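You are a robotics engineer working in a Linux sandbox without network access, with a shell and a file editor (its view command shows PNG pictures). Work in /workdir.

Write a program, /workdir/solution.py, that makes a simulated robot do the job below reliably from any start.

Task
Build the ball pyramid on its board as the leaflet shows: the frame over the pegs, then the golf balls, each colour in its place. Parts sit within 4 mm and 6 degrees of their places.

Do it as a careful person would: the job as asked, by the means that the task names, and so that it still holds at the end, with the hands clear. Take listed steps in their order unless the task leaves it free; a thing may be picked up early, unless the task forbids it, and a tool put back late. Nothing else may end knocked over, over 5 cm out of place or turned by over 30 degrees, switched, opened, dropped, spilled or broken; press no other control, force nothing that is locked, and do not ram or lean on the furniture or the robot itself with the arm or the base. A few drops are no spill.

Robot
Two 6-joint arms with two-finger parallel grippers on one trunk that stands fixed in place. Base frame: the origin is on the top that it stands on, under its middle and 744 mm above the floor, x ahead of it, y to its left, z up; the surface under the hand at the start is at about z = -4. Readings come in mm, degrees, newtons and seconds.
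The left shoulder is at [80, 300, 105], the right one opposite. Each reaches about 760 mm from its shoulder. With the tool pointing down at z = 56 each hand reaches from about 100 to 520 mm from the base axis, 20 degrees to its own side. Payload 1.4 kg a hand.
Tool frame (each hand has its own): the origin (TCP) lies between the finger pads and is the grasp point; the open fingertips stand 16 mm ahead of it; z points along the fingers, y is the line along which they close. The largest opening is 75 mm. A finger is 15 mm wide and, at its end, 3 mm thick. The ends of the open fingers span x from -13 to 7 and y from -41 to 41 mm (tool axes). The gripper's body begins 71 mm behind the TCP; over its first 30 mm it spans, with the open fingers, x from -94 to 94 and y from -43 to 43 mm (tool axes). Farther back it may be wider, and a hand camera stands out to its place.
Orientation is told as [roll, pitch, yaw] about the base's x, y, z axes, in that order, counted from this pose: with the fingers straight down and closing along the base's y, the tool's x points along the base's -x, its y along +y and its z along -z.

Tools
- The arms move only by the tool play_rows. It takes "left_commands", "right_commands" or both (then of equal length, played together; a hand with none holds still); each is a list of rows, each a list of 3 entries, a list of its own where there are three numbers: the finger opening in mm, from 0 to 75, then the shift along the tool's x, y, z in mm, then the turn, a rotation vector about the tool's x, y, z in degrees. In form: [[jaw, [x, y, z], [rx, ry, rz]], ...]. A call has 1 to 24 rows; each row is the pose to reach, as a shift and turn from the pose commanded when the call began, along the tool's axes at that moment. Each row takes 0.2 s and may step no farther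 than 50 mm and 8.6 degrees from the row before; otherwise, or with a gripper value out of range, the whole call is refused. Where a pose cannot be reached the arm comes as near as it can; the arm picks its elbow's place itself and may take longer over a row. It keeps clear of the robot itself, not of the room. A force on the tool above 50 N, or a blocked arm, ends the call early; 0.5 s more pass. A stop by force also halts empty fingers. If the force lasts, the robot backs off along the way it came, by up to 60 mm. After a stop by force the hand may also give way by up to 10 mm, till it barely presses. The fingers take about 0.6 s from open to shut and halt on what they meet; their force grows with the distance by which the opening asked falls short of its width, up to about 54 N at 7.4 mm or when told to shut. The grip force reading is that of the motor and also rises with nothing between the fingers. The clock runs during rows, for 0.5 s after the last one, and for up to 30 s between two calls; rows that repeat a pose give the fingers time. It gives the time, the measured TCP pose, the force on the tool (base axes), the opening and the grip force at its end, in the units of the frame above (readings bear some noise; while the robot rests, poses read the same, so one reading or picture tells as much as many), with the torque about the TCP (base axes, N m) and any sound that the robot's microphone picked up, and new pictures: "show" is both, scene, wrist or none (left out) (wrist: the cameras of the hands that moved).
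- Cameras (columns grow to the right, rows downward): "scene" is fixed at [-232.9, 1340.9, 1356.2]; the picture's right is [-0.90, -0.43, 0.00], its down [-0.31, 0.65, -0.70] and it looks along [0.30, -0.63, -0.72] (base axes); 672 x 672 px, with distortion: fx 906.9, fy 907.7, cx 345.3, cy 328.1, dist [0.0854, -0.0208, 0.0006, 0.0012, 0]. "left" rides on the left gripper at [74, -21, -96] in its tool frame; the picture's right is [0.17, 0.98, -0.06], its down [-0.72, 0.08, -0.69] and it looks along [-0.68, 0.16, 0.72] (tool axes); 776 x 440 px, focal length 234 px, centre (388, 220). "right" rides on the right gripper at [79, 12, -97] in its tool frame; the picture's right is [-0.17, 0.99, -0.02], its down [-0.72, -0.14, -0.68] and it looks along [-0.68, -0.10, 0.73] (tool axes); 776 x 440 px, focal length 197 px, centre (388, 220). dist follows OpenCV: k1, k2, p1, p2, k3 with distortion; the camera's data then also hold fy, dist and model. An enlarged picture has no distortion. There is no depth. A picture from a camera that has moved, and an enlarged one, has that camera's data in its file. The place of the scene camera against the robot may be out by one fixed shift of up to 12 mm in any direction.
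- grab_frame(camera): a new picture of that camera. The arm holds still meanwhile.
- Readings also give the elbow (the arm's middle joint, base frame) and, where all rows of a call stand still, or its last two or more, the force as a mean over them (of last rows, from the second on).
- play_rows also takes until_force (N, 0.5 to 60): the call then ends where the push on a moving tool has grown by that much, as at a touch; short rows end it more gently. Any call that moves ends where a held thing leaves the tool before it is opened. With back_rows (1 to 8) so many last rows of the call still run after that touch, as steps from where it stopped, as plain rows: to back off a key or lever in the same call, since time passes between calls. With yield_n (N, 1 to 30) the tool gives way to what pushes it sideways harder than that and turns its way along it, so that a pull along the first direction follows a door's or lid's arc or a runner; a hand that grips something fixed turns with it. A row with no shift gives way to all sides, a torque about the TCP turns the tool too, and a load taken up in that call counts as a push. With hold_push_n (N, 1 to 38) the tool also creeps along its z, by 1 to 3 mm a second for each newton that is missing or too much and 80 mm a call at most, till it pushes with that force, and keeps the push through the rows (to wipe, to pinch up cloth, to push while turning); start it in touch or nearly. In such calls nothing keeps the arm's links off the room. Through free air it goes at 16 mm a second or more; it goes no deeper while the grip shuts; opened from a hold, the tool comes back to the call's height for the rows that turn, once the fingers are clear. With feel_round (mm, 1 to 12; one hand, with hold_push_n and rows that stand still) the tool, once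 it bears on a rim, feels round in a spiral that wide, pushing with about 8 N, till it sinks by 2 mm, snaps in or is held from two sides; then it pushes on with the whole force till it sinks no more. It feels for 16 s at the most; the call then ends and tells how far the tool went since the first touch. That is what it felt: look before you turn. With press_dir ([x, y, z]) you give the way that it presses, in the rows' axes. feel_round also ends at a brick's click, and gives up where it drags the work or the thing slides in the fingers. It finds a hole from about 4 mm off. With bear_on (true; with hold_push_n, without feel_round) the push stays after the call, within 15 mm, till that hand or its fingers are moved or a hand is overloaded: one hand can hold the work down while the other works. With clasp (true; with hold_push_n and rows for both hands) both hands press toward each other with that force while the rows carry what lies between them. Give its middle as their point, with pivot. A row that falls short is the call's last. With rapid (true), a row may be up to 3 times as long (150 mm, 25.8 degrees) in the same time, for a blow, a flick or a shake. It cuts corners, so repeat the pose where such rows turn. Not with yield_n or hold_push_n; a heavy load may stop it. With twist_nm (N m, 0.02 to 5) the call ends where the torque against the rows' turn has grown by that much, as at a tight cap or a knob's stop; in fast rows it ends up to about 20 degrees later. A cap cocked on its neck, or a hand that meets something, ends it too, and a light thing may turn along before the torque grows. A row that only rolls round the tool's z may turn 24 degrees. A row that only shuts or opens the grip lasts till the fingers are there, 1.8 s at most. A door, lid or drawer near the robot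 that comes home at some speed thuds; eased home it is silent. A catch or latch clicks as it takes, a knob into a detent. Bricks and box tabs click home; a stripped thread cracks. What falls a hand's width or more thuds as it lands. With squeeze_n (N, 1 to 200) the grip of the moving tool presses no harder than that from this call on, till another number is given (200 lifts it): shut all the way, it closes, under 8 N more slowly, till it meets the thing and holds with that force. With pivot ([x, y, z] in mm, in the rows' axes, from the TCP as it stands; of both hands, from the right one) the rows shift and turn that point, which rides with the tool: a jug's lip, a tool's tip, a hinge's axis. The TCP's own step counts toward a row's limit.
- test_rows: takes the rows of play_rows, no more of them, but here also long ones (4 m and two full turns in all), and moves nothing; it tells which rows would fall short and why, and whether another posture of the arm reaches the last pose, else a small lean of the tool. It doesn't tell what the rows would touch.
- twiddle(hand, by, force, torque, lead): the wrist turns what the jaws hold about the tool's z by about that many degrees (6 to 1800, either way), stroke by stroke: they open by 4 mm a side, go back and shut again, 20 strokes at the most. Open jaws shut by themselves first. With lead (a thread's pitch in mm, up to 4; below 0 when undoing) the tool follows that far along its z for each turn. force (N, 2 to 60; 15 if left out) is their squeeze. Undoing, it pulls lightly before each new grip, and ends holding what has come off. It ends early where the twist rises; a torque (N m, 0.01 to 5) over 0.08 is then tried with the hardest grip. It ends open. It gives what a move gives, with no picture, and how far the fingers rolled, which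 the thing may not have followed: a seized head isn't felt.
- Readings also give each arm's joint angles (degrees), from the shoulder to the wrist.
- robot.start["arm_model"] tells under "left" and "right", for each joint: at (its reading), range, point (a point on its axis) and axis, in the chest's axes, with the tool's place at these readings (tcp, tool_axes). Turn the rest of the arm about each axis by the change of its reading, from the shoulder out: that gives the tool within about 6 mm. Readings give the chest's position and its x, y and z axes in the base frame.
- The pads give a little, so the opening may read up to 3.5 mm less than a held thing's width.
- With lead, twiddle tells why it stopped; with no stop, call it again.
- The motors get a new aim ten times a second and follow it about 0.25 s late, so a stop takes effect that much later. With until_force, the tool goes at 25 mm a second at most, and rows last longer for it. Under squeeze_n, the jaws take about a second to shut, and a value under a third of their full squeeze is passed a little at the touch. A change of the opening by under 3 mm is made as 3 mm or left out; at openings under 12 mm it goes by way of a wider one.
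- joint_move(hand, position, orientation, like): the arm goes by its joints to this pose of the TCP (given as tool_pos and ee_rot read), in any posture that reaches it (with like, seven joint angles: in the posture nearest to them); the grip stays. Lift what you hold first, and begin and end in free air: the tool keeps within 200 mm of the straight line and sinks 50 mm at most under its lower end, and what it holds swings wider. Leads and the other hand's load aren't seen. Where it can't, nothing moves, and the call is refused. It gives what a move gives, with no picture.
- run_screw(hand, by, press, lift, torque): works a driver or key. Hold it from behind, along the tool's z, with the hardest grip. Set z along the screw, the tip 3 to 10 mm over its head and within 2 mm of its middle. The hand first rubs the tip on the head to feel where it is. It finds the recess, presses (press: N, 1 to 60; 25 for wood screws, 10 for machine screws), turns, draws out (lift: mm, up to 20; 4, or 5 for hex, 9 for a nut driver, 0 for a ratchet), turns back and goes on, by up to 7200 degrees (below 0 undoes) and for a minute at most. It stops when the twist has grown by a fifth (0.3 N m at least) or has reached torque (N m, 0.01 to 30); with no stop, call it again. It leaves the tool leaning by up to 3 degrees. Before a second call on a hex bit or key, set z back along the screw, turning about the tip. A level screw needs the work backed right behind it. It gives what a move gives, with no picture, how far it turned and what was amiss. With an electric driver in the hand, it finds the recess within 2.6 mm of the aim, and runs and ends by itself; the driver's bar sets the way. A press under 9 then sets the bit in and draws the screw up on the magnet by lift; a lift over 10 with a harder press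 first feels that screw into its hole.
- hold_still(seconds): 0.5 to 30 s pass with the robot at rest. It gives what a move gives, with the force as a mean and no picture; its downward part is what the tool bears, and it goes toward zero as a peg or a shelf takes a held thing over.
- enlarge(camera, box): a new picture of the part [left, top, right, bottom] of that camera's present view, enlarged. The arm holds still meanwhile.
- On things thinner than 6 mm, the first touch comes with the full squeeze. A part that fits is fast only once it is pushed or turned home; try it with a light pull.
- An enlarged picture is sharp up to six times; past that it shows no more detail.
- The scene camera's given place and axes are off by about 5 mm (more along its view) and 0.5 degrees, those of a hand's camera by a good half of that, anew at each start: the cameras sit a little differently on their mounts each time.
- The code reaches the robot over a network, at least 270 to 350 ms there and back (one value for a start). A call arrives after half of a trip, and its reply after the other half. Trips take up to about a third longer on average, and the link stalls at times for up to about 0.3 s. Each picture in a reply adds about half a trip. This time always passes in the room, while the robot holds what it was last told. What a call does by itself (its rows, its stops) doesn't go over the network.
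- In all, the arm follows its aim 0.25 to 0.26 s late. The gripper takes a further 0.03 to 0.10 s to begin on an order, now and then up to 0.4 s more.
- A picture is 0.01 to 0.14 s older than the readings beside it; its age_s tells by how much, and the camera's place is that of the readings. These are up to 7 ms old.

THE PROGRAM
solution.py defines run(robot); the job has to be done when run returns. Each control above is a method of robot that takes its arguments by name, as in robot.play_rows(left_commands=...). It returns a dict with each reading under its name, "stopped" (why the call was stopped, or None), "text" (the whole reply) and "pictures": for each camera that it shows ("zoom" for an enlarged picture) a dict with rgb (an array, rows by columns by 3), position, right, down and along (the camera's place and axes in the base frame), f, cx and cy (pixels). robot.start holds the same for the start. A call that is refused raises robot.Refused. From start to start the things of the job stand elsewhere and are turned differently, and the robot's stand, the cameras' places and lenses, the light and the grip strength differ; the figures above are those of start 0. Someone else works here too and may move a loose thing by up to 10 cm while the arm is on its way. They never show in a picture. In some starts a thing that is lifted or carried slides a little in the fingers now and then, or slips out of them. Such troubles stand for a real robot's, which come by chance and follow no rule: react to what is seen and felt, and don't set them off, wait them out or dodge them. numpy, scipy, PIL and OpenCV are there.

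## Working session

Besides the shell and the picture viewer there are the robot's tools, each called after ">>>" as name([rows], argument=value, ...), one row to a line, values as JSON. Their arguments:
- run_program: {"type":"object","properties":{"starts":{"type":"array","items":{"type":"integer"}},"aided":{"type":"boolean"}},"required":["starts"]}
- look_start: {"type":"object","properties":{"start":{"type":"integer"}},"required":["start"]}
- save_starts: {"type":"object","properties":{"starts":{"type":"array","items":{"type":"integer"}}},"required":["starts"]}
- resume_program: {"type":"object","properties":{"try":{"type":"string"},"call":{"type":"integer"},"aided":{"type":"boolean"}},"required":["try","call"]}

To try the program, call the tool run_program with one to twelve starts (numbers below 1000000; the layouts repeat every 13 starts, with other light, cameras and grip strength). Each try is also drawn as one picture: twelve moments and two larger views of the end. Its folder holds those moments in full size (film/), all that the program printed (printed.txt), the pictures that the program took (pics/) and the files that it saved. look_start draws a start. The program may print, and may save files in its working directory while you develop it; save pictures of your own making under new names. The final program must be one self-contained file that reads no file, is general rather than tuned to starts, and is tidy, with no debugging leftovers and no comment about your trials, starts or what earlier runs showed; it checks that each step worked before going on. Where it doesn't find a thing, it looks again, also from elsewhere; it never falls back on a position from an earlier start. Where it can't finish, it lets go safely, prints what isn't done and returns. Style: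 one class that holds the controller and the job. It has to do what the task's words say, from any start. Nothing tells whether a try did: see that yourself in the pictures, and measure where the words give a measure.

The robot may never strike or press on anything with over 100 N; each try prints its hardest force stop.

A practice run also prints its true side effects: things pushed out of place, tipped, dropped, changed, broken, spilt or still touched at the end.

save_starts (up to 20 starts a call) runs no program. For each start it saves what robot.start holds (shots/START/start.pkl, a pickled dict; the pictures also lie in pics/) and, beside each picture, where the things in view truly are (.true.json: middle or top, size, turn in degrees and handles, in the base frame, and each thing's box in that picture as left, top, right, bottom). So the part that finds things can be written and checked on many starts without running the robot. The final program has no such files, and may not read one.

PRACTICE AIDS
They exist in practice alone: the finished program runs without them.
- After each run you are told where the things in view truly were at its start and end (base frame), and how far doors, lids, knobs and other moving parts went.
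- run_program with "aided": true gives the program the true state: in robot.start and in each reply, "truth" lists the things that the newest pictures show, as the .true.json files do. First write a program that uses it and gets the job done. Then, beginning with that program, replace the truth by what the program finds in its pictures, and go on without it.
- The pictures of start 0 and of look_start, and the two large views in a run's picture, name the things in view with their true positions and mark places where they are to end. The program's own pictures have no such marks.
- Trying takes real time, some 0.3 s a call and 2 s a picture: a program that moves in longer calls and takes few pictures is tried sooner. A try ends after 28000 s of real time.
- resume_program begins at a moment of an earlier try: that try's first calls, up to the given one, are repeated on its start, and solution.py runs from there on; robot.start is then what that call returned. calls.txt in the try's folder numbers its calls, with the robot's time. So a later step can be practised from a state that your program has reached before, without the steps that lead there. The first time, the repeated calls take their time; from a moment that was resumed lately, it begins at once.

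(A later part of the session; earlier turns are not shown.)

View /workdir/v/end.png

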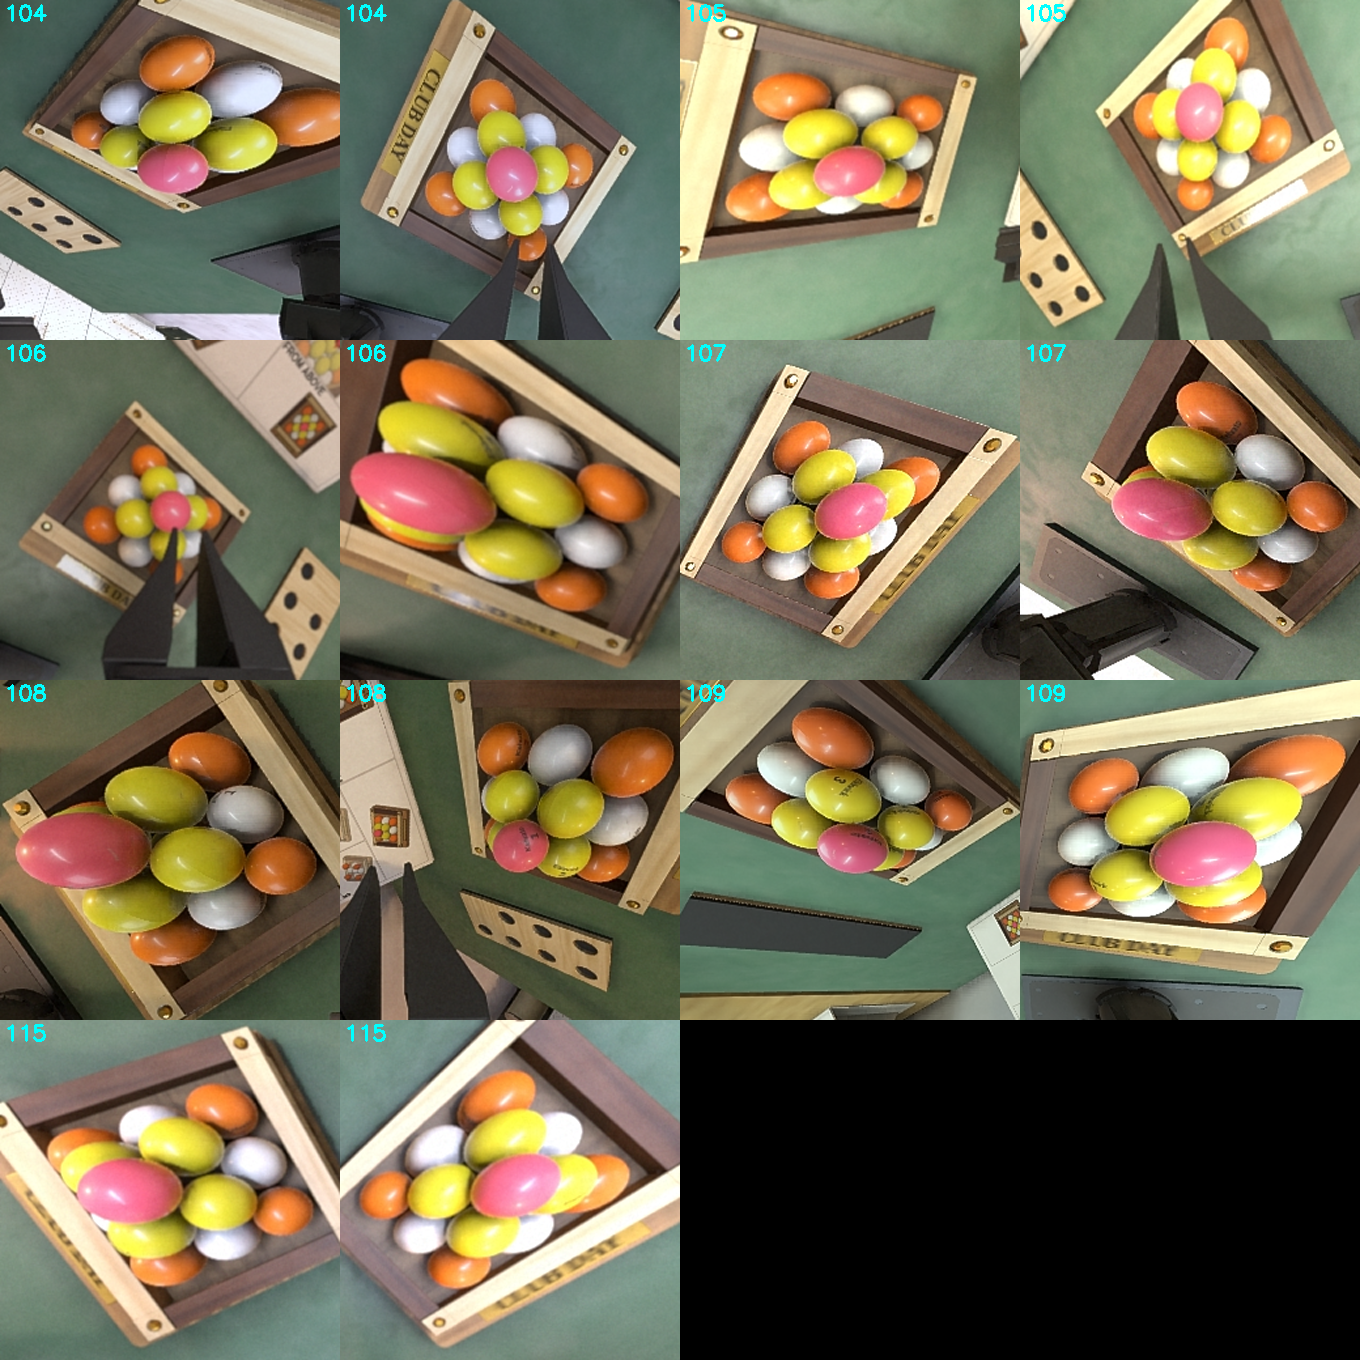

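```bash
cd /workdir && sed -n 1,430p solution.py
```

```text
"""Build the ball pyramid: two dark rails, two light rails, then fourteen golf balls.

The hand cameras survey the table from above and each arm calibrates itself on the board.
Every part is then picked and placed under the eye of the hand's camera; what only the far
arm can reach is first set down between the arms.

Lengths are in mm and angles in degrees.  A pose is a 4 x 4 matrix, in the base frame unless
its name says otherwise.  Sizes of things are nominal: the true scale is measured.
"""
import collections
import functools
import itertools
from types import SimpleNamespace as Record

import cv2
import numpy as np
from numpy.linalg import inv, norm
from scipy.optimize import least_squares
from scipy.spatial.transform import Rotation

# The robot.  Joint angles are counted so that both arms share one model.
SIDE = {"left": 1, "right": -1}
SHOULDER = np.array([60.0, 300.0, 105.0])
SHOULDER_OUT, UPPER_ARM, FOREARM, ELBOW_BEND = 20.0, 264.0, 252.25, 13.76
WRIST, HAND = 74.0, np.array([44.0, 0.0, 166.3])
JOINT_LOW = np.array([-146, -86, 38, -87, -86, -117.0])
JOINT_HIGH = np.array([146, 116, 173, 87, 86, 117.0])
FULL_STRETCH = 502.0
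FINGERTIP, NARROW = 16.0, 14.0
TOOL_DOWN = np.diag([-1.0, 1.0, -1.0, 1.0])
TABLE_GUESS = -4.0
RISE, ROOM, NEAR, FAR, OUT_OF_REACH = 27.0, 6.0, 300.0, 620.0, 740.0
EASY, PATIENCE, HANDOVER = 12.0, 16, (330, 0)

# Postures of the left arm; MIRROR turns them into those of the right one.
MIRROR = {"left": np.ones(6), "right": np.array([-1, 1, 1, 1, -1, -1])}
PARKED = np.array([60, -20, 95, 85, 0, 0])
SURVEY = np.array([0, -12, 90, 85, 25, -112])
SURVEY_SWINGS, SURVEY_OFFSETS = (-88, -50, -12, 26, 64), (0, 19, -19, 10)
SWING = np.eye(6)[0]

# An arm's faults: six joint offsets, the sag of three joints, the turn and shift of its camera,
# and the turn and shift of its foot.  Together they leave the TCP about true in mid reach.
FAULT_MEAN = np.r_[np.zeros(6), 0.3, 0.1, 0.3, np.zeros(6), 0, -0.6, 0, np.zeros(3)]
FAULT_SPREAD = np.repeat([0.5, 2.5, 0.2, 0.3, 3.0, 0.4, 15.0], 3)
MID_REACH = np.array([0, 25, 75, 80, 0, 0])
BACKLASH, FRICTION = np.array([0.15, 0, 0, 0, 0.08, 0]), 0.22

# The things.  The board's origin is the top of its middle hole; its name plate lies towards -y.
BALL, PITCH, BOARD_THICK, BOARD_HIGH = 21.3, 45.9, 20.0, 21.5
PEG_X, PEG_Y, PEG_HIGH = 89.7, 82.7, 21.0
RAIL_HOLE = {"dark": PEG_Y, "light": PEG_X}
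RAIL_WIDE, RAIL_HIGH, TRAY_HIGH = 20.0, 16.0, 10.0
SHEET_WIDE, SHEET_LONG, SHEET_SLOPE = 420.0, 297.0, 59.0
BALL_COLOURS = ("white", "orange", "yellow", "pink")

ROLLS = (0, 90, 180, -90)
# The rolls at which a rail is laid down, by the roll it had: from these it tips towards upright.
TIPPING = {0: (0,), 90: (33, -33), 180: (117, -117)}

# How far a guess at a rail that lies on other things may be off, about and along its axes.
ASLANT = (6, 4, 3, 10, 8, 8)

# Least and greatest hue, saturation and brightness (that of the table is 1).
COLOURS = {"table": ((85, 0.11, 0.2), (180, 0.6, 1.9)),
           "white": ((-60, 0.0, 0.7), (300, 0.34, 9)),
           "orange": ((7, 0.48, 0.7), (43, 1, 9)),
           "yellow": ((43, 0.38, 0.7), (85, 1, 9)),
           "pink": ((-45, 0.28, 0.7), (7, 1, 9)),
           "dark": ((-15, 0.12, 0.3), (50, 0.7, 1.5)),
           "light": ((26, 0.0, 1.1), (300, 0.48, 9))}
TABLE_TINT = np.array([0.77, 1.0, 0.81])

# The grid on which the table is mapped: rows run along y, columns along x.
CELL = 2.5
GRID = np.stack(np.meshgrid(np.arange(-150, 850, CELL), np.arange(-1000, 1000, CELL)), -1)


# ---------------------------------------------------------------- geometry

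def shift(x, y, z):
    pose = np.eye(4)
    pose[:3, 3] = x, y, z
    return pose


def turn(x, y, z):
    """The pose that turns by this rotation vector."""
    pose = np.eye(4)
    pose[:3, :3] = cv2.Rodrigues(np.radians([x, y, z]))[0]
    return pose


def twist(pose):
    """A pose as its rotation vector and its shift."""
    return np.r_[Rotation.from_matrix(pose[:3, :3]).as_rotvec(degrees=True), pose[:3, 3]]


def untwist(six):
    return shift(*six[3:]) @ turn(*six[:3])


def apart(first, second):
    """The angle and the distance between two poses."""
    return norm(twist(inv(first) @ second).reshape(2, 3), axis=1)


def between(first, second, part):
    return first @ untwist(part * twist(inv(first) @ second))


def apply(pose, points):
    return np.asarray(points, float) @ pose[:3, :3].T + pose[:3, 3]


def unit(vectors):
    return vectors / (norm(vectors, axis=-1, keepdims=True) + 1e-12)


def circle(count):
    angles = np.arange(count) * 2 * np.pi / count
    return np.c_[np.cos(angles), np.sin(angles), np.zeros(count)]


def spokes(axes, count):
    """Unit vectors all round each axis, at right angles to it."""
    first = unit(np.cross(axes, [1, 0, 0.01]))
    return circle(count)[:, :2] @ np.stack([first, np.cross(unit(axes), first)], axis=-2)


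def corners(*spans):
    return np.array(list(itertools.product(*spans)), float)


def solid(pose, half=(0, 0, 0), radius=0.0):
    """A box of these half sizes, grown by a radius."""
    return inv(pose), np.array(half, float), radius


def rod(start, end, radius):
    along = np.subtract(end, start)
    pose = shift(*(start + along / 2))
    pose[:3, :3] = np.linalg.svd(along[None])[2].T
    return solid(pose, (norm(along) / 2, 0, 0), radius)


def thinned(solids, by):
    return [(to_local, half, radius - by) for to_local, half, radius in solids]


def distance(points, solids):
    """Signed distance from each point to the nearest solid."""
    flat = np.asarray(points, np.float32).reshape(-1, 3).T
    nearest = np.full(flat.shape[1], 1e3, np.float32)
    for to_local, half, radius in solids:
        to_local = to_local.astype(np.float32)
        out = abs(to_local[:3, :3] @ flat + to_local[:3, 3:]) - np.float32(half)[:, None]
        to_box = np.sqrt((np.maximum(out, 0) ** 2).sum(0)) + np.minimum(out.max(0), 0)
        nearest = np.minimum(nearest, to_box - radius)
    return nearest.reshape(np.shape(points)[:-1])


def hidden(eye, points, solids):
    """Which points have one of the solids between them and the eye."""
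    blocked = np.zeros(len(points), bool)
    way, length = unit(eye - points), norm(eye - points, axis=1)
    for to_local, half, radius in solids:
        start, along = apply(to_local, points), way @ to_local[:3, :3].T + 1e-9
        if half.any():
            walls = (np.array([[[-1]], [[1]]]) * (half + radius - 0.3) - start) / along
            enters, leaves = np.maximum(walls.min(0).max(1), 0), walls.max(0).min(1)
            blocked |= (enters < leaves) & (leaves < length)
        else:
            closest = np.clip(-(start * along).sum(1), 0, length)[:, None]
            blocked |= norm(start + closest * along, axis=1) < radius - 0.3
    return blocked


# ---------------------------------------------------------------- the arms

def arm_frames(hand, q):
    """Poses of the shoulder, the elbow, the two wrist joints and the tool."""
    shoulder = shift(*SHOULDER * [1, SIDE[hand], 1]) @ turn(0, 0, q[0]) @ shift(SHOULDER_OUT, 0, 0)
    elbow = shoulder @ turn(0, q[1], 0) @ shift(0, 0, UPPER_ARM)
    wrist = elbow @ turn(0, q[2] - ELBOW_BEND, 0) @ shift(0, 0, FOREARM)
    palm = wrist @ turn(0, q[3] + ELBOW_BEND, 0) @ shift(0, 0, WRIST)
    tool = palm @ turn(-q[4], 0, 0) @ turn(0, 0, -q[5]) @ shift(*HAND)
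    return shoulder, elbow, wrist, palm, tool


def forward(hand, q):
    return arm_frames(hand, q)[-1]


def inverse(hand, tool):
    """Joint angles for a tool pose; beyond the reach the elbow comes out straight."""
    palm = apply(tool, -HAND) - SHOULDER * [1, SIDE[hand], 1]
    swing = np.arctan2(palm[1], palm[0])
    axes = turn(0, 0, -np.degrees(swing)) @ tool
    pitch = np.arctan2(axes[0, 2], axes[2, 2]) % (2 * np.pi)
    yaw = np.arcsin(np.clip(axes[1, 2], -1, 1))
    rest = turn(np.degrees(yaw), 0, 0) @ turn(0, -np.degrees(pitch), 0) @ axes
    out = np.hypot(*palm[:2]) - SHOULDER_OUT - WRIST * np.sin(pitch)
    up = palm[2] - WRIST * np.cos(pitch)
    cosine = (out ** 2 + up ** 2 - UPPER_ARM ** 2 - FOREARM ** 2) / (2 * UPPER_ARM * FOREARM)
    bend = np.arccos(np.clip(cosine, -1, 1))
    lift = np.arctan2(out, up) - np.arctan2(FOREARM * np.sin(bend),
                                            UPPER_ARM + FOREARM * np.cos(bend))
    elbow = bend + np.radians(ELBOW_BEND)
    roll = -np.arctan2(rest[1, 0], rest[0, 0])
    return np.degrees([swing, lift, elbow, pitch - lift - elbow, yaw, roll])


def joint_room(q):
    return min((q - JOINT_LOW).min(), (JOINT_HIGH - q).min())


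def joint_error(faults, q):
    """True minus read joint angles: fixed offsets, and sag under the arm's weight."""
    upper, fore, hand = np.sin(np.radians(np.cumsum(q[1:4]) - [0, ELBOW_BEND, 0]))
    loads = np.array([upper + 0.55 * fore + 0.14 * hand, fore + 0.25 * hand, hand])
    return faults[:6] + np.r_[0, faults[6:9] * loads, 0, 0]


def foot_error(hand, faults):
    shoulder = SHOULDER * [1, SIDE[hand], 1]
    return shift(*shoulder) @ untwist(faults[15:]) @ shift(*-shoulder)


def true_tool(hand, faults, q):
    return foot_error(hand, faults) @ forward(hand, q + joint_error(faults, q))


def true_camera(shot, faults):
    return true_tool(shot.hand, faults, shot.q) @ shot.mount @ untwist(faults[9:15])


def gripper_hulls(jaw):
    """Corners of the convex pieces of the gripper, in the tool frame."""
    sections = ((FINGERTIP, -5, 3), (-7, -25, 6.5), (-35, -50, 18), (-56, -97, 26), (-72, -97, 26))
    hulls = [corners((-97, 9), (-44, 44), (-66, -92)), corners((-97, -14), (-30, 30), (-92, -150))]
    for side, pair in itertools.product((-1, 1), zip(sections, sections[1:])):
        hulls.append(np.array([[(back, 7)[i], side * (jaw / 2 + j * thick), z]
                               for i in (0, 1) for j in (0, 1) for z, back, thick in pair]))
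    return hulls


@functools.lru_cache(maxsize=None)
def gripper_points(jaw):
    """Points over the gripper, closest together at the fingertips."""
    points = []
    for hull in gripper_hulls(jaw):
        counts = (5, 2, 7) if hull[:, 2].max() > 0 else (5, 2 if hull[0, 2] > -60 else 4, 3)
        blend = [np.linspace([1, 0], [0, 1], count) for count in counts]
        points.append(np.einsum("ai,bj,ck,ijkx->abcx", *blend, hull.reshape(2, 2, 2, 3)))
    return np.unique(np.vstack([part.reshape(-1, 3) for part in points]).round(2), axis=0)


def arm_solids(hand, q):
    """An arm's foot plate, column, upper arm, forearm, wrist and hand."""
    shoulder, elbow, wrist, palm, tool = (frame[:3, 3] for frame in arm_frames(hand, q))
    foot = SHOULDER * [1, SIDE[hand], 0]
    return [solid(shift(*foot), (38, 102, 14)), rod(foot, shoulder, 51), rod(shoulder, elbow, 44),
            rod(elbow, wrist, 55), rod(wrist, palm, 60), rod(palm, (palm + 2 * tool) / 3, 80)]


def mast_solids():
    return [rod(np.zeros(3), (0, 0, 45), 52), rod(np.array([8, 0, 0]), (-153, 0, 541), 37),
            solid(shift(-100, 0, 640), radius=90)]


def guard_solids():
    """The room round its feet into which the robot won't take a hand."""
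    return [solid(shift(*SHOULDER * [1, side, 0]), (29, 100, 39), 15) for side in SIDE.values()]


# ---------------------------------------------------------------- the things

def leaflet_steps():
    """The places on the board in the leaflet's order, as (kind, nominal pose)."""
    low, rise = 15.1, 27.6
    steps = [("dark", shift(s * PEG_X, 0, RAIL_HIGH / 2) @ turn(0, 0, 90)) for s in (1, -1)]
    steps += [("light", shift(0, s * PEG_Y, RAIL_HIGH / 2)) for s in (1, -1)]
    square = corners((1, -1), (1, -1))
    layers = (("white", [(0, 0), (0, 1), (1, 0), (-1, 0), (0, -1)], 0), ("orange", square, 0),
              ("yellow", square / 2, 1), ("pink", [(0, 0)], 2))
    return steps + [(kind, shift(x * PITCH, y * PITCH, low + layer * rise))
                    for kind, cells, layer in layers for x, y in cells]


def shape(kind):
    """A thing's solids as (middle, half sizes, radius)."""
    if kind in BALL_COLOURS:
        return [((0, 0, 0), (0, 0, 0), BALL)]
    if kind in RAIL_HOLE:
        tab = 4 if kind == "light" else -4
        return [((0, 0, 0), (RAIL_HOLE[kind] - 10.4, 10, 8), 0),
                ((0, 0, tab), (RAIL_HOLE[kind] + 10, 10, 4), 0)]
    if kind == "leaflet":
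        return [((SHEET_LONG / 2, 0, -20), (SHEET_LONG / 2, SHEET_WIDE / 2, 20), 0)]
    pegs = corners((-PEG_X, PEG_X), (-PEG_Y, PEG_Y), (PEG_HIGH / 2,))
    return [((0, -11, -10), (104.7, 107.7, 10), 0)] + [(peg, (2, 2, 8.5), 2) for peg in pegs]


def moved(thing, pose):
    return Record(kind=thing.kind, scale=thing.scale, pose=pose)


def slid(pose, eye, height):
    """A pose moved along the line of sight to this height."""
    sight = pose[:3, 3] - eye
    return shift(*sight * (height - pose[2, 3]) / sight[2]) @ pose


def lying(middle, along):
    """The pose whose x axis has this direction and whose y axis is level."""
    yaw, slope = np.degrees([np.arctan2(along[1], along[0]), np.arcsin(unit(along)[2])])
    return shift(*middle) @ turn(0, 0, yaw) @ turn(0, -slope, 0)


def without(things, thing):
    return [other for other in things if other is not thing]


def solids_of(things):
    return [solid(thing.pose @ shift(*np.multiply(middle, thing.scale)),
                  np.multiply(half, thing.scale), radius * thing.scale)
            for thing in things for middle, half, radius in shape(thing.kind)]


def core(thing):
    """Points down the middle of a ball or a rail, and how far the thing reaches round them."""
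    half, radius = (RAIL_HOLE[thing.kind], RAIL_WIDE / 2) if thing.kind in RAIL_HOLE else (0, BALL)
    line = np.linspace([-half, 0, 0], [half, 0, 0], 17)
    return apply(thing.pose, thing.scale * line), thing.scale * radius


def extent(thing, axis):
    """The size of a ball, or of a rail's cross-section, along an axis of its pose's frame."""
    if thing.kind in BALL_COLOURS:
        return thing.scale * 2 * BALL
    return thing.scale * abs(thing.pose[axis, 1:3]) @ (RAIL_WIDE, RAIL_HIGH)


def rolled(thing):
    """How far a rail is rolled from upright, to the nearest face; 0 for a ball."""
    quarters = round(np.arctan2(*thing.pose[2, 1:3]) * 2 / np.pi)
    return ROLLS[quarters] if thing.kind in RAIL_HOLE else 0


def squared(rail, slope=1):
    """A rail's pose, rolled onto the nearest face and with this share of its slope."""
    return lying(rail.pose[:3, 3], rail.pose[:3, 0] * [1, 1, slope]) @ turn(rolled(rail), 0, 0)


def overlap(first, second):
    """How deep one ball or rail lies in another, as a share of its thickness."""
    points, radius = core(first)
    return np.median(radius - distance(points, solids_of([second]))) / (2 * radius)


def gap(thing, others):
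    """The room between a ball or a rail and other things."""
    points, radius = core(thing)
    return distance(points, solids_of(without(others, thing))).min() - radius


def misplacement(thing, pose):
    """How far each end of a rail, or a ball's middle, lies from where it would in this pose."""
    return (core(thing)[0] - core(moved(thing, pose))[0])[[0, -1]]


def line_edge(start, end, step=4.0):
    along = np.subtract(end, start)
    count = max(2, int(norm(along) / step))
    parts = (np.arange(count)[:, None] + 0.5) / count
    return np.hstack([start + parts * along, np.tile(unit(along), (count, 1))])


def round_edge(middle, radius, count):
    return np.hstack([middle + radius * circle(count), np.cross([0, 0, 1], circle(count))])


@functools.lru_cache(maxsize=None)
def sharp_edges(kind):
    """Points on the edges of an angular thing, each followed by the edge's direction."""
    if kind == "board":
        holes = corners((-PITCH, 0, PITCH), (-PITCH, 0, PITCH), (0,))
        edges = [round_edge(hole, 14.8, 20) for hole in holes]
        for z in (0, -BOARD_THICK):
            edges += [line_edge((-96, y, z), (96, y, z), 5) for y in (-118.7, 96.7)]
            edges += [line_edge((x, -110, z), (x, 88, z), 5) for x in (-104.7, 104.7)]
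        return np.vstack(edges)
    if kind == "leaflet":
        sheet = corners((0, SHEET_LONG), (-SHEET_WIDE / 2, SHEET_WIDE / 2), (0,))[[0, 1, 3, 2, 0]]
        return np.vstack([line_edge(start, end, 10) for start, end in zip(sheet, sheet[1:])])
    hole, up = RAIL_HOLE[kind], -1 if kind == "light" else 1
    half = [(hole + 10, -8 * up), (hole + 10, 0), (hole - 10.4, 0), (hole - 10.4, 8 * up)]
    profile = half + [(-x, z) for x, z in reversed(half)]
    edges = [round_edge(middle, 4.6, 16) for middle in corners((-hole, hole), (0,), (0, -8 * up))]
    for (x0, z0), (x1, z1) in zip(profile, profile[1:] + profile[:1]):
        edges += [line_edge((x0, y, z0), (x1, y, z1)) for y in (-10, 10)]
        edges.append(line_edge((x0, -9, z0), (x0, 9, z0), 2.5))
    return np.vstack(edges)


def outline(thing, eye):
    """The edges that a thing may show to the eye, with their directions."""
    if thing.kind not in BALL_COLOURS:
        edges = sharp_edges(thing.kind)
        return np.hstack([apply(thing.pose, thing.scale * edges[:, :3]),
                          edges[:, 3:] @ thing.pose[:3, :3].T])
    sight, radius = thing.pose[:3, 3] - eye, thing.scale * BALL
    shrink = max(0.1, 1 - (radius / norm(sight)) ** 2)
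    rim = eye + shrink * sight + radius * np.sqrt(shrink) * spokes(sight, 48)
    return np.hstack([rim, np.cross(unit(sight), spokes(sight, 48))])


def face(thing, eye):
    """Points on the side that a ball or a rail turns to the eye, well inside its outline."""
    if thing.kind in BALL_COLOURS:
        toward = unit(eye - thing.pose[:3, 3])
        rings = [unit(toward + slope * spokes(toward, 16)) for slope in (0.3, 0.7, 1.2)]
        return thing.pose[:3, 3] + thing.scale * BALL * np.vstack(rings)
    top = (RAIL_WIDE if rolled(thing) % 180 else RAIL_HIGH) / 2
    points = thing.scale * corners(range(-65, 66, 5), (-5, 0, 5), (top,))
    return apply(thing.pose @ turn(-rolled(thing), 0, 0), points)


# ---------------------------------------------------------------- pictures
```

```bash
cd /workdir && sed -n 430,860p solution.py
```

```text
# ---------------------------------------------------------------- pictures

def pixels(view, local):
    """Where points given in the camera's frame lie in the picture."""
    return np.clip(view.middle + view.f * local[..., :2] / np.maximum(local[..., 2:], 5), -9e3, 9e3)


def project(view, points):
    return pixels(view, apply(inv(view.pose), points))


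def sample(image, at):
    flat = np.float32(at).reshape(-1, 2)
    rows = np.pad(flat, ((0, 64 - len(flat) % 64), (0, 0))).reshape(-1, 64, 2)
    values = cv2.remap(image, rows, None, cv2.INTER_LINEAR).reshape(-1, *image.shape[2:])
    return values[:len(flat)].reshape(np.shape(at)[:-1] + image.shape[2:])


def parallax(rail, view):
    """The least angle by which a rail moves in a view as it rises by half its height.

    It counts for less where a part of the rail is out of the picture.
    """
    points = core(rail)[0]
    sights = points[[0, -1]] - view.pose[:3, 3]
    upright = abs(unit(np.cross(*sights))[2])
    shown = sample(view.open, project(view, points)).mean()
    return shown * np.degrees(RAIL_HIGH / 2 * upright / norm(sights, axis=1).max())


def shows_ends(view, rail):
    return sample(view.open, project(view, core(rail)[0][[0, -1]])).all()


def in_line(view, ball, other):
    """Whether two things may be one ball, seen at two depths."""
    level = slid(ball.pose, view.pose[:3, 3], other.pose[2, 3])
    return ball.kind == other.kind in BALL_COLOURS and apart(level, other.pose)[1] < BALL / 2


def make_shot(picture, arm):
    """A hand camera's picture, with the state of the arm that took it."""
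    camera = shift(*picture["position"])
    left, _, right = np.linalg.svd(np.c_[picture["right"], picture["down"], picture["along"]])
    camera[:3, :3] = left @ right
    return Record(rgb=picture["rgb"], f=picture["f"], hand=arm.hand, q=arm.q, width=arm.width,
                  middle=np.array([picture["cx"], picture["cy"]]) - 0.5,
                  mount=inv(forward(arm.hand, arm.q)) @ camera)


def make_view(shot, faults):
    """A shot ready for use: its colours balanced on the table's and the gripper masked."""
    view = Record(**vars(shot), shot=shot, pose=true_camera(shot, faults))
    rgb = cv2.GaussianBlur(np.float32(shot.rgb), (0, 0), 0.7)
    view.lab = cv2.cvtColor(rgb / 255, cv2.COLOR_RGB2Lab)
    gripper = np.zeros(rgb.shape[:2], np.uint8)
    for hull in gripper_hulls(shot.width):
        seen = np.int32(pixels(view, apply(inv(shot.mount @ untwist(faults[9:15])), hull)))
        cv2.fillConvexPoly(gripper, cv2.convexHull(seen), 1)
    view.open = np.pad(1 - np.float32(cv2.dilate(gripper, np.ones((7, 7))))[2:-2, 2:-2], 2)

    ground = corners(range(50, 600, 10), range(-600, 600, 10), (TABLE_GUESS,))
    shades = sample(rgb * view.open[..., None], project(view, ground))
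    greens = shades[shades[:, 1] > np.maximum(shades[:, 0], 1.08 * shades[:, ::2].mean(1))]
    green = np.median(np.vstack([greens, 110 * TABLE_TINT]), axis=0)
    gain = (TABLE_TINT * green[1] / green) ** 0.6 / green[1]
    view.hsv = cv2.cvtColor(rgb * np.float32(gain), cv2.COLOR_RGB2HSV)
    view.hsv[..., 0] = (view.hsv[..., 0] + 60) % 360 - 60
    return view


def coloured(view, colour):
    """1 where the picture has this colour, else 0."""
    mask = view.open * (cv2.inRange(view.hsv, *np.float64(COLOURS[colour])) > 0)
    return mask if colour == "table" else mask * (1 - coloured(view, "table"))


def edge_offsets(view, at, normals, reach):
    """Offset of the likeliest edge along each normal in pixels, and how distinct it is (0 to 1)."""
    steps = np.arange(-reach - 1.5, reach + 1.6, 0.5)
    lines = at[:, None] + steps[:, None] * normals[:, None]
    aside = (normals @ [[0, 1], [-1, 0]])[:, None]
    left, mid, right = (sample(view.lab, lines + side * aside) for side in (-1, 0, 1))
    profile = (left + mid + right) / 3
    across = norm(profile[:, 4:] - profile[:, :-4], axis=2)
    before, here, after = across[:, :-2], across[:, 1:-1], across[:, 2:]
    peak = (here >= before) & (here > after) & (here > 1.5 * norm(right - left, axis=2)[:, 3:-3])
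    peak &= sample(view.open, lines[:, 3:-3]) > 0.99
    distinct = peak * here ** 2 / (here ** 2 + 16)
    steps = steps[3:-3]
    best = np.arange(len(at)), (distinct * np.exp(-(steps / reach) ** 2)).argmax(1)
    fine = 0.25 * (after - before)[best] / np.maximum((2 * here - before - after)[best], 1e-3)
    return steps[best[1]] + np.clip(fine, -0.25, 0.25), distinct[best]


def fit_edges(view, edges, pose, spread, reach):
    """Move a pose until its edges (in its own frame) lie on those of the picture.

    spread is how far each part of the pose may be off, reach the search width in pixels.
    Returns the pose, its covariance, its support (the share of the edges that the picture bears
    out, in the direction where that is least) and that share over all directions.
    """
    points, directions = edges[:, :3], edges[:, 3:]
    prior = np.diag(np.asarray(spread, float) ** -2)
    change = np.eye(4)
    for width in np.r_[np.geomspace(reach, 2.5, 9), 2.5, 2]:
        seen = inv(view.pose) @ pose @ change
        local = apply(seen, points)
        at = pixels(view, local)
        normals = unit(pixels(view, apply(seen, points + directions)) - at) @ [[0, 1], [-1, 0]]
        offsets, distinct = edge_offsets(view, at, normals, width)
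        depth = np.maximum(local[:, 2:], 5)
        pull = np.c_[normals, -(normals * local[:, :2] / depth).sum(1)] * view.f / depth
        pull = pull @ seen[:3, :3]
        jacobian = np.c_[np.radians(np.cross(points, pull)), pull]
        step, drift = np.zeros(6), prior @ twist(change)
        for slack in (width, width / 2, width / 4):
            weights = distinct / (1 + ((offsets - jacobian @ step) / slack) ** 2) * 2 / width
            information = jacobian.T @ (weights[:, None] * jacobian) + prior
            step = np.linalg.solve(information, jacobian.T @ (weights * offsets) - drift)
        change = change @ untwist(step)
    borne = (abs(offsets - jacobian @ step) < 1.2) & (distinct > 0.25)
    shares = (normals @ circle(24)[:12, :2].T) ** 2 + 0.02
    return pose @ change, inv(information), (borne @ shares / shares.sum(0)).min(), borne.mean()


def grid_at(z):
    return np.dstack([GRID, np.broadcast_to(z, GRID.shape[:2])])


def on_grid(chart, points):
    """What a chart over the grid holds under these points."""
    cells = np.int32(np.rint((points[..., :2] - GRID[0, 0]) / CELL))
    return chart[tuple(np.clip(cells[..., ::-1], 0, np.subtract(chart.shape, 1)).T)]


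def from_above(view, z, *images):
    """The part of the grid that a view covers at this height, and images laid onto it."""
    at = project(view, grid_at(z))
    near = norm(GRID - view.pose[:2, 3], axis=2) < min(480, 2 * view.pose[2, 3])
    covered = near & (sample(view.open, at) > 0.99)
    return [np.float32(covered)] + [(sample(image, at).T * covered.T).T for image in images]


def ball_seeds(view, colour, heights, radius):
    """Places on the grid where a ball of this colour would explain a spot in the picture."""
    mask = cv2.morphologyEx(coloured(view, colour), cv2.MORPH_CLOSE, np.ones((3, 3)))
    cells = np.nonzero(from_above(view, heights, cv2.blur(mask, (9, 9)))[1] > 0.5)
    middles = grid_at(heights)[cells]
    rim = radius * spokes(middles - view.pose[:3, 3], 16)
    inner, outer = (project(view, middles[:, None] + part * rim) for part in (0.8, 1.2))
    contrast = ((sample(view.lab, inner) - sample(view.lab, outer)) ** 2).sum(2)
    core = sample(mask, project(view, middles[:, None] + 0.6 * rim)).mean(1)
    score = core * (contrast / (contrast + 100)).mean(1)
    seeds = []
    while len(seeds) < 12 and score.max(initial=0) > 0.35:
        seeds.append(middles[score.argmax()])
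        score[norm(middles - seeds[-1], axis=1) < 1.2 * radius] = 0
    return seeds


def edge_field(covered, lab):
    """Edge strength and doubled edge angle as a vector, so that light or dark doesn't matter."""
    gx, gy = (cv2.Sobel(lab, cv2.CV_32F, *axis) / 4 for axis in ((1, 0), (0, 1)))
    xx, yy, xy = (gx * gx).sum(2), (gy * gy).sum(2), (gx * gy).sum(2)
    weight = cv2.erode(covered, np.ones((3, 3))) / (xx + yy + 40)
    return cv2.GaussianBlur(np.dstack([(yy - xx) * weight, -2 * xy * weight]), (0, 0), 0.7)


def edge_pattern(pose, edges):
    x, y = edges[:, 3], edges[:, 4]
    return pose, edges[:, :2], np.c_[x * x - y * y, 2 * x * y] / len(edges)


def patch_pattern(pose, inside, outside):
    """A pattern that wants a mask set at the points inside and clear at those outside."""
    values = np.repeat([1 / len(inside), -1 / len(outside)], [len(inside), len(outside)])
    return pose, apply(pose, np.vstack([inside, outside]))[:, :2], values[:, None]


def best_matches(field, patterns, count, allowed=1):
    """The best of the allowed places for patterns on a field over the grid, as (score, pose).

    A pattern is a pose, points round it in the plane, and the field's values wanted there.
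    """
    left, top, wide, high = cv2.boundingRect(np.uint8(field.any(axis=2)))
    if not wide:
        return []
    margin = 8 + int(max(abs(points).max() for _, points, _ in patterns) / CELL)
    window = np.s_[top:top + high, left:left + wide]
    planes = [np.pad(plane, margin) for plane in cv2.split(np.float32(field[window]))]
    found = []
    for pose, points, values in patterns:
        score = np.zeros((high, wide), np.float32)
        for (x, y), wanted in zip(np.int32(np.rint(points / CELL)) + margin, values):
            for plane, weight in zip(planes, wanted):
                if weight:
                    cv2.scaleAdd(plane[y:y + high, x:x + wide], weight, score, score)
        score *= np.broadcast_to(allowed, GRID.shape[:2])[window]
        for _ in range(3):
            _, best, _, (x, y) = cv2.minMaxLoc(score)
            found.append((best, shift(*GRID[top + y, left + x], 0) @ pose))
            cv2.circle(score, (x, y), 8, -1.0, -1)
    kept = []
    for score, pose in sorted(found, key=lambda match: -match[0]):
        if len(kept) < count and all(norm(twist(inv(other) @ pose)) > 15 for _, other in kept):
            kept.append((score, pose))
    return kept


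class PyramidBuilder:
    """Controls both arms and builds the pyramid."""

    def __init__(self, robot):
        self.robot = robot
        self.arms = {hand: Record(hand=hand, q=MID_REACH, faults=FAULT_MEAN, held=None)
                     for hand in SIDE}
        self.take_readings(robot.start)
        for hand, arm in self.arms.items():
            arm.aim, arm.jaw = arm.q, arm.width
            arm.lens = make_view(make_shot(robot.start["pictures"][hand], arm), arm.faults)
        self.scale, self.table = 1.0, TABLE_GUESS
        self.board = self.leaflet = None
        self.loose, self.sightings, self.mishaps = [], [], []
        self.random, self.offsets = np.random.default_rng(0), itertools.cycle(SURVEY_OFFSETS)
        self.bare, self.top = np.zeros((2, *GRID.shape[:2]), np.uint8)
        self.steps = [Record(kind=kind, seat=seat, done=False) for kind, seat in leaflet_steps()]

    # ------------------------------------------------------------ moving

    def take_readings(self, reply):
        for hand, arm in self.arms.items():
            tool = shift(*reply[f"{hand}_tool_pos"])
            tool[:3, :3] = Rotation.from_euler("xyz", reply[f"{hand}_ee_rot"], True).as_matrix()
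            motors = inverse(hand, tool @ TOOL_DOWN)
            arm.q = np.clip(arm.q, motors - BACKLASH, motors + BACKLASH)
            arm.width = reply[f"{hand}_width"]

    def tool(self, arm, q=None):
        """Where the tool truly is, now or at these joint readings."""
        return true_tool(arm.hand, arm.faults, arm.q if q is None else q)

    def posture(self, arm, tool):
        """The joint readings at which the tool truly has this pose."""
        q = inverse(arm.hand, inv(foot_error(arm.hand, arm.faults)) @ tool)
        return q - joint_error(arm.faults, q - joint_error(arm.faults, q))

    def send(self, arm, postures, **options):
        """Play these postures as the rows of one call."""
        origin = inv(forward(arm.hand, arm.aim))
        steps = [twist(origin @ forward(arm.hand, q)).tolist() for q in postures]
        rows = [[float(np.clip(arm.jaw, 0, 75)), step[3:], step[:3]] for step in steps]
        try:
            reply = self.robot.play_rows(**{f"{arm.hand}_commands": rows}, **options)
        except self.robot.Refused:
            return Record(arrived=False, pictures={})
        self.take_readings(reply)
        arrived = not reply["stopped"] and "out of reach" not in reply["text"]
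        arm.aim = postures[-1] if arrived else arm.q
        return Record(arrived=arrived, pictures=reply["pictures"])

    def move(self, arm, postures, pace=1.0):
        """Go through these postures, easing in and out.  False if the arm fell short."""
        knots = np.vstack([arm.aim, np.clip(postures, JOINT_LOW - 1, JOINT_HIGH + 1)])
        fine = np.vstack([np.linspace(a, b, 2 + int(abs(b - a).max()))
                          for a, b in zip(knots, knots[1:])])
        poses = [forward(arm.hand, q) for q in fine]
        steps = np.array([twist(inv(a) @ b) for a, b in zip(poses, poses[1:])]).reshape(-1, 2, 3)
        rows = np.r_[0, np.cumsum((norm(steps, axis=2) / [7.5, 42]).max(1) / pace + 1e-6)]
        calls = int(np.ceil(rows[-1] / 22))
        count = int(np.ceil(rows[-1] / calls)) + 2
        speeds = np.minimum(3, np.minimum(1 + np.arange(count), count - np.arange(count)))
        for call in range(calls):
            at = (call + np.cumsum(speeds) / speeds.sum()) * rows[-1] / calls
            stretch = np.transpose([np.interp(at, rows, joint) for joint in fine.T])
            if not self.send(arm, stretch).arrived:
                return False
        return True

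    def glide(self, arm, tool, within):
        """Go slowly and straight to a tool pose, making up for the lag that friction leaves.

        Returns how far from it the TCP ends.  It doesn't press on where it is held up.
        """
        for kept in (0.3, 0.3, 0.8):
            line = [self.posture(arm, between(self.tool(arm), tool, n / 4)) for n in (1, 2, 3, 4)]
            lag = kept * np.clip(arm.aim - arm.q, -1.5, 1.5)
            lag += FRICTION * np.tanh((line[-1] - arm.q) / 0.3)
            if not self.move(arm, line + lag, pace=0.3):
                return np.inf
            off, askew = (self.tool(arm) - tool)[:3, 3], twist(self.tool(arm) @ inv(tool))[2]
            if norm([*off[:2], off[2] / 2, 2 * askew]) < within or off[2] > 6:
                break
        return norm(off)

    def set_jaw(self, arm, jaw):
        arm.jaw = jaw
        self.send(arm, [arm.aim] * 3)

    # ------------------------------------------------------------ what is where

    def thing(self, kind, pose):
        return Record(kind=kind, scale=self.scale, pose=pose)

    def seated(self, step):
        """The part of a step as it lies in its place."""
        seat = shift(*(self.scale - 1) * step.seat[:3, 3]) @ step.seat
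        return Record(kind=step.kind, scale=self.scale, pose=self.board.pose @ seat, step=step)

    def pyramid(self):
        return [self.board] + [self.seated(step) for step in self.steps if step.done]

    def pyramid_at(self, pose):
        return [moved(thing, pose @ inv(self.board.pose) @ thing.pose) for thing in self.pyramid()]

    def scene(self):
        return [thing for thing in self.pyramid() + [self.leaflet] + self.loose if thing]

    def carried(self, arm, q=None):
        return [moved(arm.held, self.tool(arm, q) @ arm.held.pose)] if arm.held else []

    def partner(self, arm):
        return without(self.arms.values(), arm)[0]

    def robot_solids(self, arm):
        other = self.partner(arm)
        return mast_solids() + arm_solids(other.hand, other.q)

    # ------------------------------------------------------------ seeing

    def shoot(self, arm):
        shot = make_shot(self.send(arm, [arm.aim], show="wrist").pictures[arm.hand], arm)
        shot.robot = self.robot_solids(arm) + thinned(arm_solids(arm.hand, arm.q)[1:3], 18)
        shot.load = self.carried(arm)
        return shot

    def look(self, arm):
        return make_view(self.shoot(arm), arm.faults)

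    def views(self, shots):
        return (make_view(shot, self.arms[shot.hand].faults) for shot in shots)

    def in_sight(self, view, points, things):
        """Which points the view shows, past the robot, its load and these things."""
        shown = sample(view.open, project(view, points)) > 0.99
        if shown.any():
            screens = view.robot + solids_of(things + view.load)
            shown[shown] = ~hidden(view.pose[:3, 3], points[shown], screens)
        return shown

    def shades(self, view, thing, colour, others):
        """For each point of a thing's face that the view shows, whether it has this colour."""
        points = face(thing, view.pose[:3, 3])
        points = points[self.in_sight(view, points, others)]
        return sample(coloured(view, colour), project(view, points))

    def fit(self, view, group, others, spread, *reaches):
        """Fit a rigid group of things to a view.  The result stands for the first of them."""
        fit = moved(group[0], group[0].pose)
        fit.shot, fit.range = view.shot, apart(view.pose, fit.pose)[1]
        spread = np.take(spread, (0, 2, 1, 3, 5, 4)) if rolled(fit) % 180 else spread
        for reach in reaches:
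            pose = fit.pose
            parts = [moved(thing, pose @ inv(group[0].pose) @ thing.pose) for thing in group]
            edges = np.vstack([outline(part, view.pose[:3, 3]) for part in parts])
            edges = edges[self.in_sight(view, edges[:, :3], parts + others)]
            fit.shown, fit.support, fit.overall = len(edges), 0.0, 0.0
            if fit.shown < 12:
                break
            edges = np.c_[apply(inv(pose), edges[:, :3]), edges[:, 3:] @ pose[:3, :3]]
            fit.pose, fit.doubt, fit.support, fit.overall = fit_edges(
                view, edges, pose, spread, reach)
        return fit

    def fit_board(self, view, pose):
        """The board, with what is on it, fitted from a rough pose; None if it isn't there."""
        fit = self.fit(view, self.pyramid_at(pose), [], (5, 5, 5, 30, 30, 30), 8, 4)
        return fit if fit.support > 0.8 and fit.shown > 200 else None

    def search_board(self, view):
        """The best fit of the board anywhere in a view, or None."""
        eye, top = view.pose[:3, 3], self.table + self.scale * BOARD_HIGH
        patterns = []
        for size, yaw in itertools.product((0.94, 1, 1.06), range(0, 360, 5)):
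            pose = shift(0, 0, top) @ turn(0, 0, yaw)
            edges = outline(Record(kind="board", scale=size * self.scale, pose=pose), eye)
            patterns.append(edge_pattern(pose, edges[edges[:, 2] > top - 1][::3]))
        matches = best_matches(edge_field(*from_above(view, top, view.lab)), patterns, 5)
        fits = filter(None, (self.fit_board(view, pose) for _, pose in matches))
        return max(fits, key=lambda fit: fit.support, default=None)

    def search_leaflet(self, view):
        """Fits of the leaning leaflet, which is found by its lower edge on the table."""
        inside = corners((10, 30), range(-180, 181, 20), (0,))
        outside = np.vstack([inside[:19] * -1, corners((3, 8), (-245, -230, 230, 245), (0,))])
        patterns = [patch_pattern(shift(0, 0, self.table) @ turn(0, 0, yaw), inside, outside)
                    for yaw in range(-60, 61, 3)]
        bright = np.maximum(coloured(view, "white"), coloured(view, "light"))
        paper = from_above(view, self.table, bright - coloured(view, "table"))[1]
        eye, fits = view.pose[:3, 3], []
        for (_, pose), scale, aside in itertools.product(
                best_matches(paper[..., None], patterns, 3), (0.94, 1, 1.06), (-15, 15)):
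            pose = pose @ shift(0, aside, 0) @ turn(0, -SHEET_SLOPE, 0)
            fit = self.fit(view, [Record(kind="leaflet", scale=scale, pose=pose)], [],
                           (2, 2, 2, 25, 25, 25), 16, 5)
            if fit.support > 0.85:
                stretch = (self.table - eye[2]) / (fit.pose[2, 3] - eye[2])
                fit.pose[:3, 3] = eye + stretch * (fit.pose[:3, 3] - eye)
                fit.scale *= stretch
                fits.append(fit)
        return fits

    def ball_heights(self):
        """The height of a ball's middle where it rests on each cell of the grid."""
        radius, top = self.scale * BALL, self.board.pose[2, 3]
        on_board = distance(grid_at(top - 5), solids_of([self.board])[:1]) < 0
        heights = radius + np.where(on_board, top - 3, self.table + 2)
        for ball in self.pyramid():
            if ball.kind in BALL_COLOURS:
                rise = 4 * radius ** 2 - ((GRID - ball.pose[:2, 3]) ** 2).sum(2)
                heights = np.maximum(heights, (rise > 0) * (ball.pose[2, 3] + np.sqrt(abs(rise))))
        return heights

    def rail_seeds(self, view, kind, mask, raised=0):
        """Rough guesses at the rails that a mask shows, were they this high above the table."""
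        half, top = RAIL_HOLE[kind] + 10, self.table + raised + self.scale * RAIL_HIGH
        inside = corners(np.linspace(3 - half, half - 3, 13), (-6, 6), (0,))
        outside = np.vstack([inside * [1, 3, 1], corners((-half - 5, half + 5), (-5, 0, 5), (0,))])
        level = shift(0, 0, top - self.scale * RAIL_HIGH / 2)
        patterns = [patch_pattern(level @ turn(0, 0, yaw), self.scale * inside,
                                  self.scale * outside) for yaw in range(0, 180, 3)]
```

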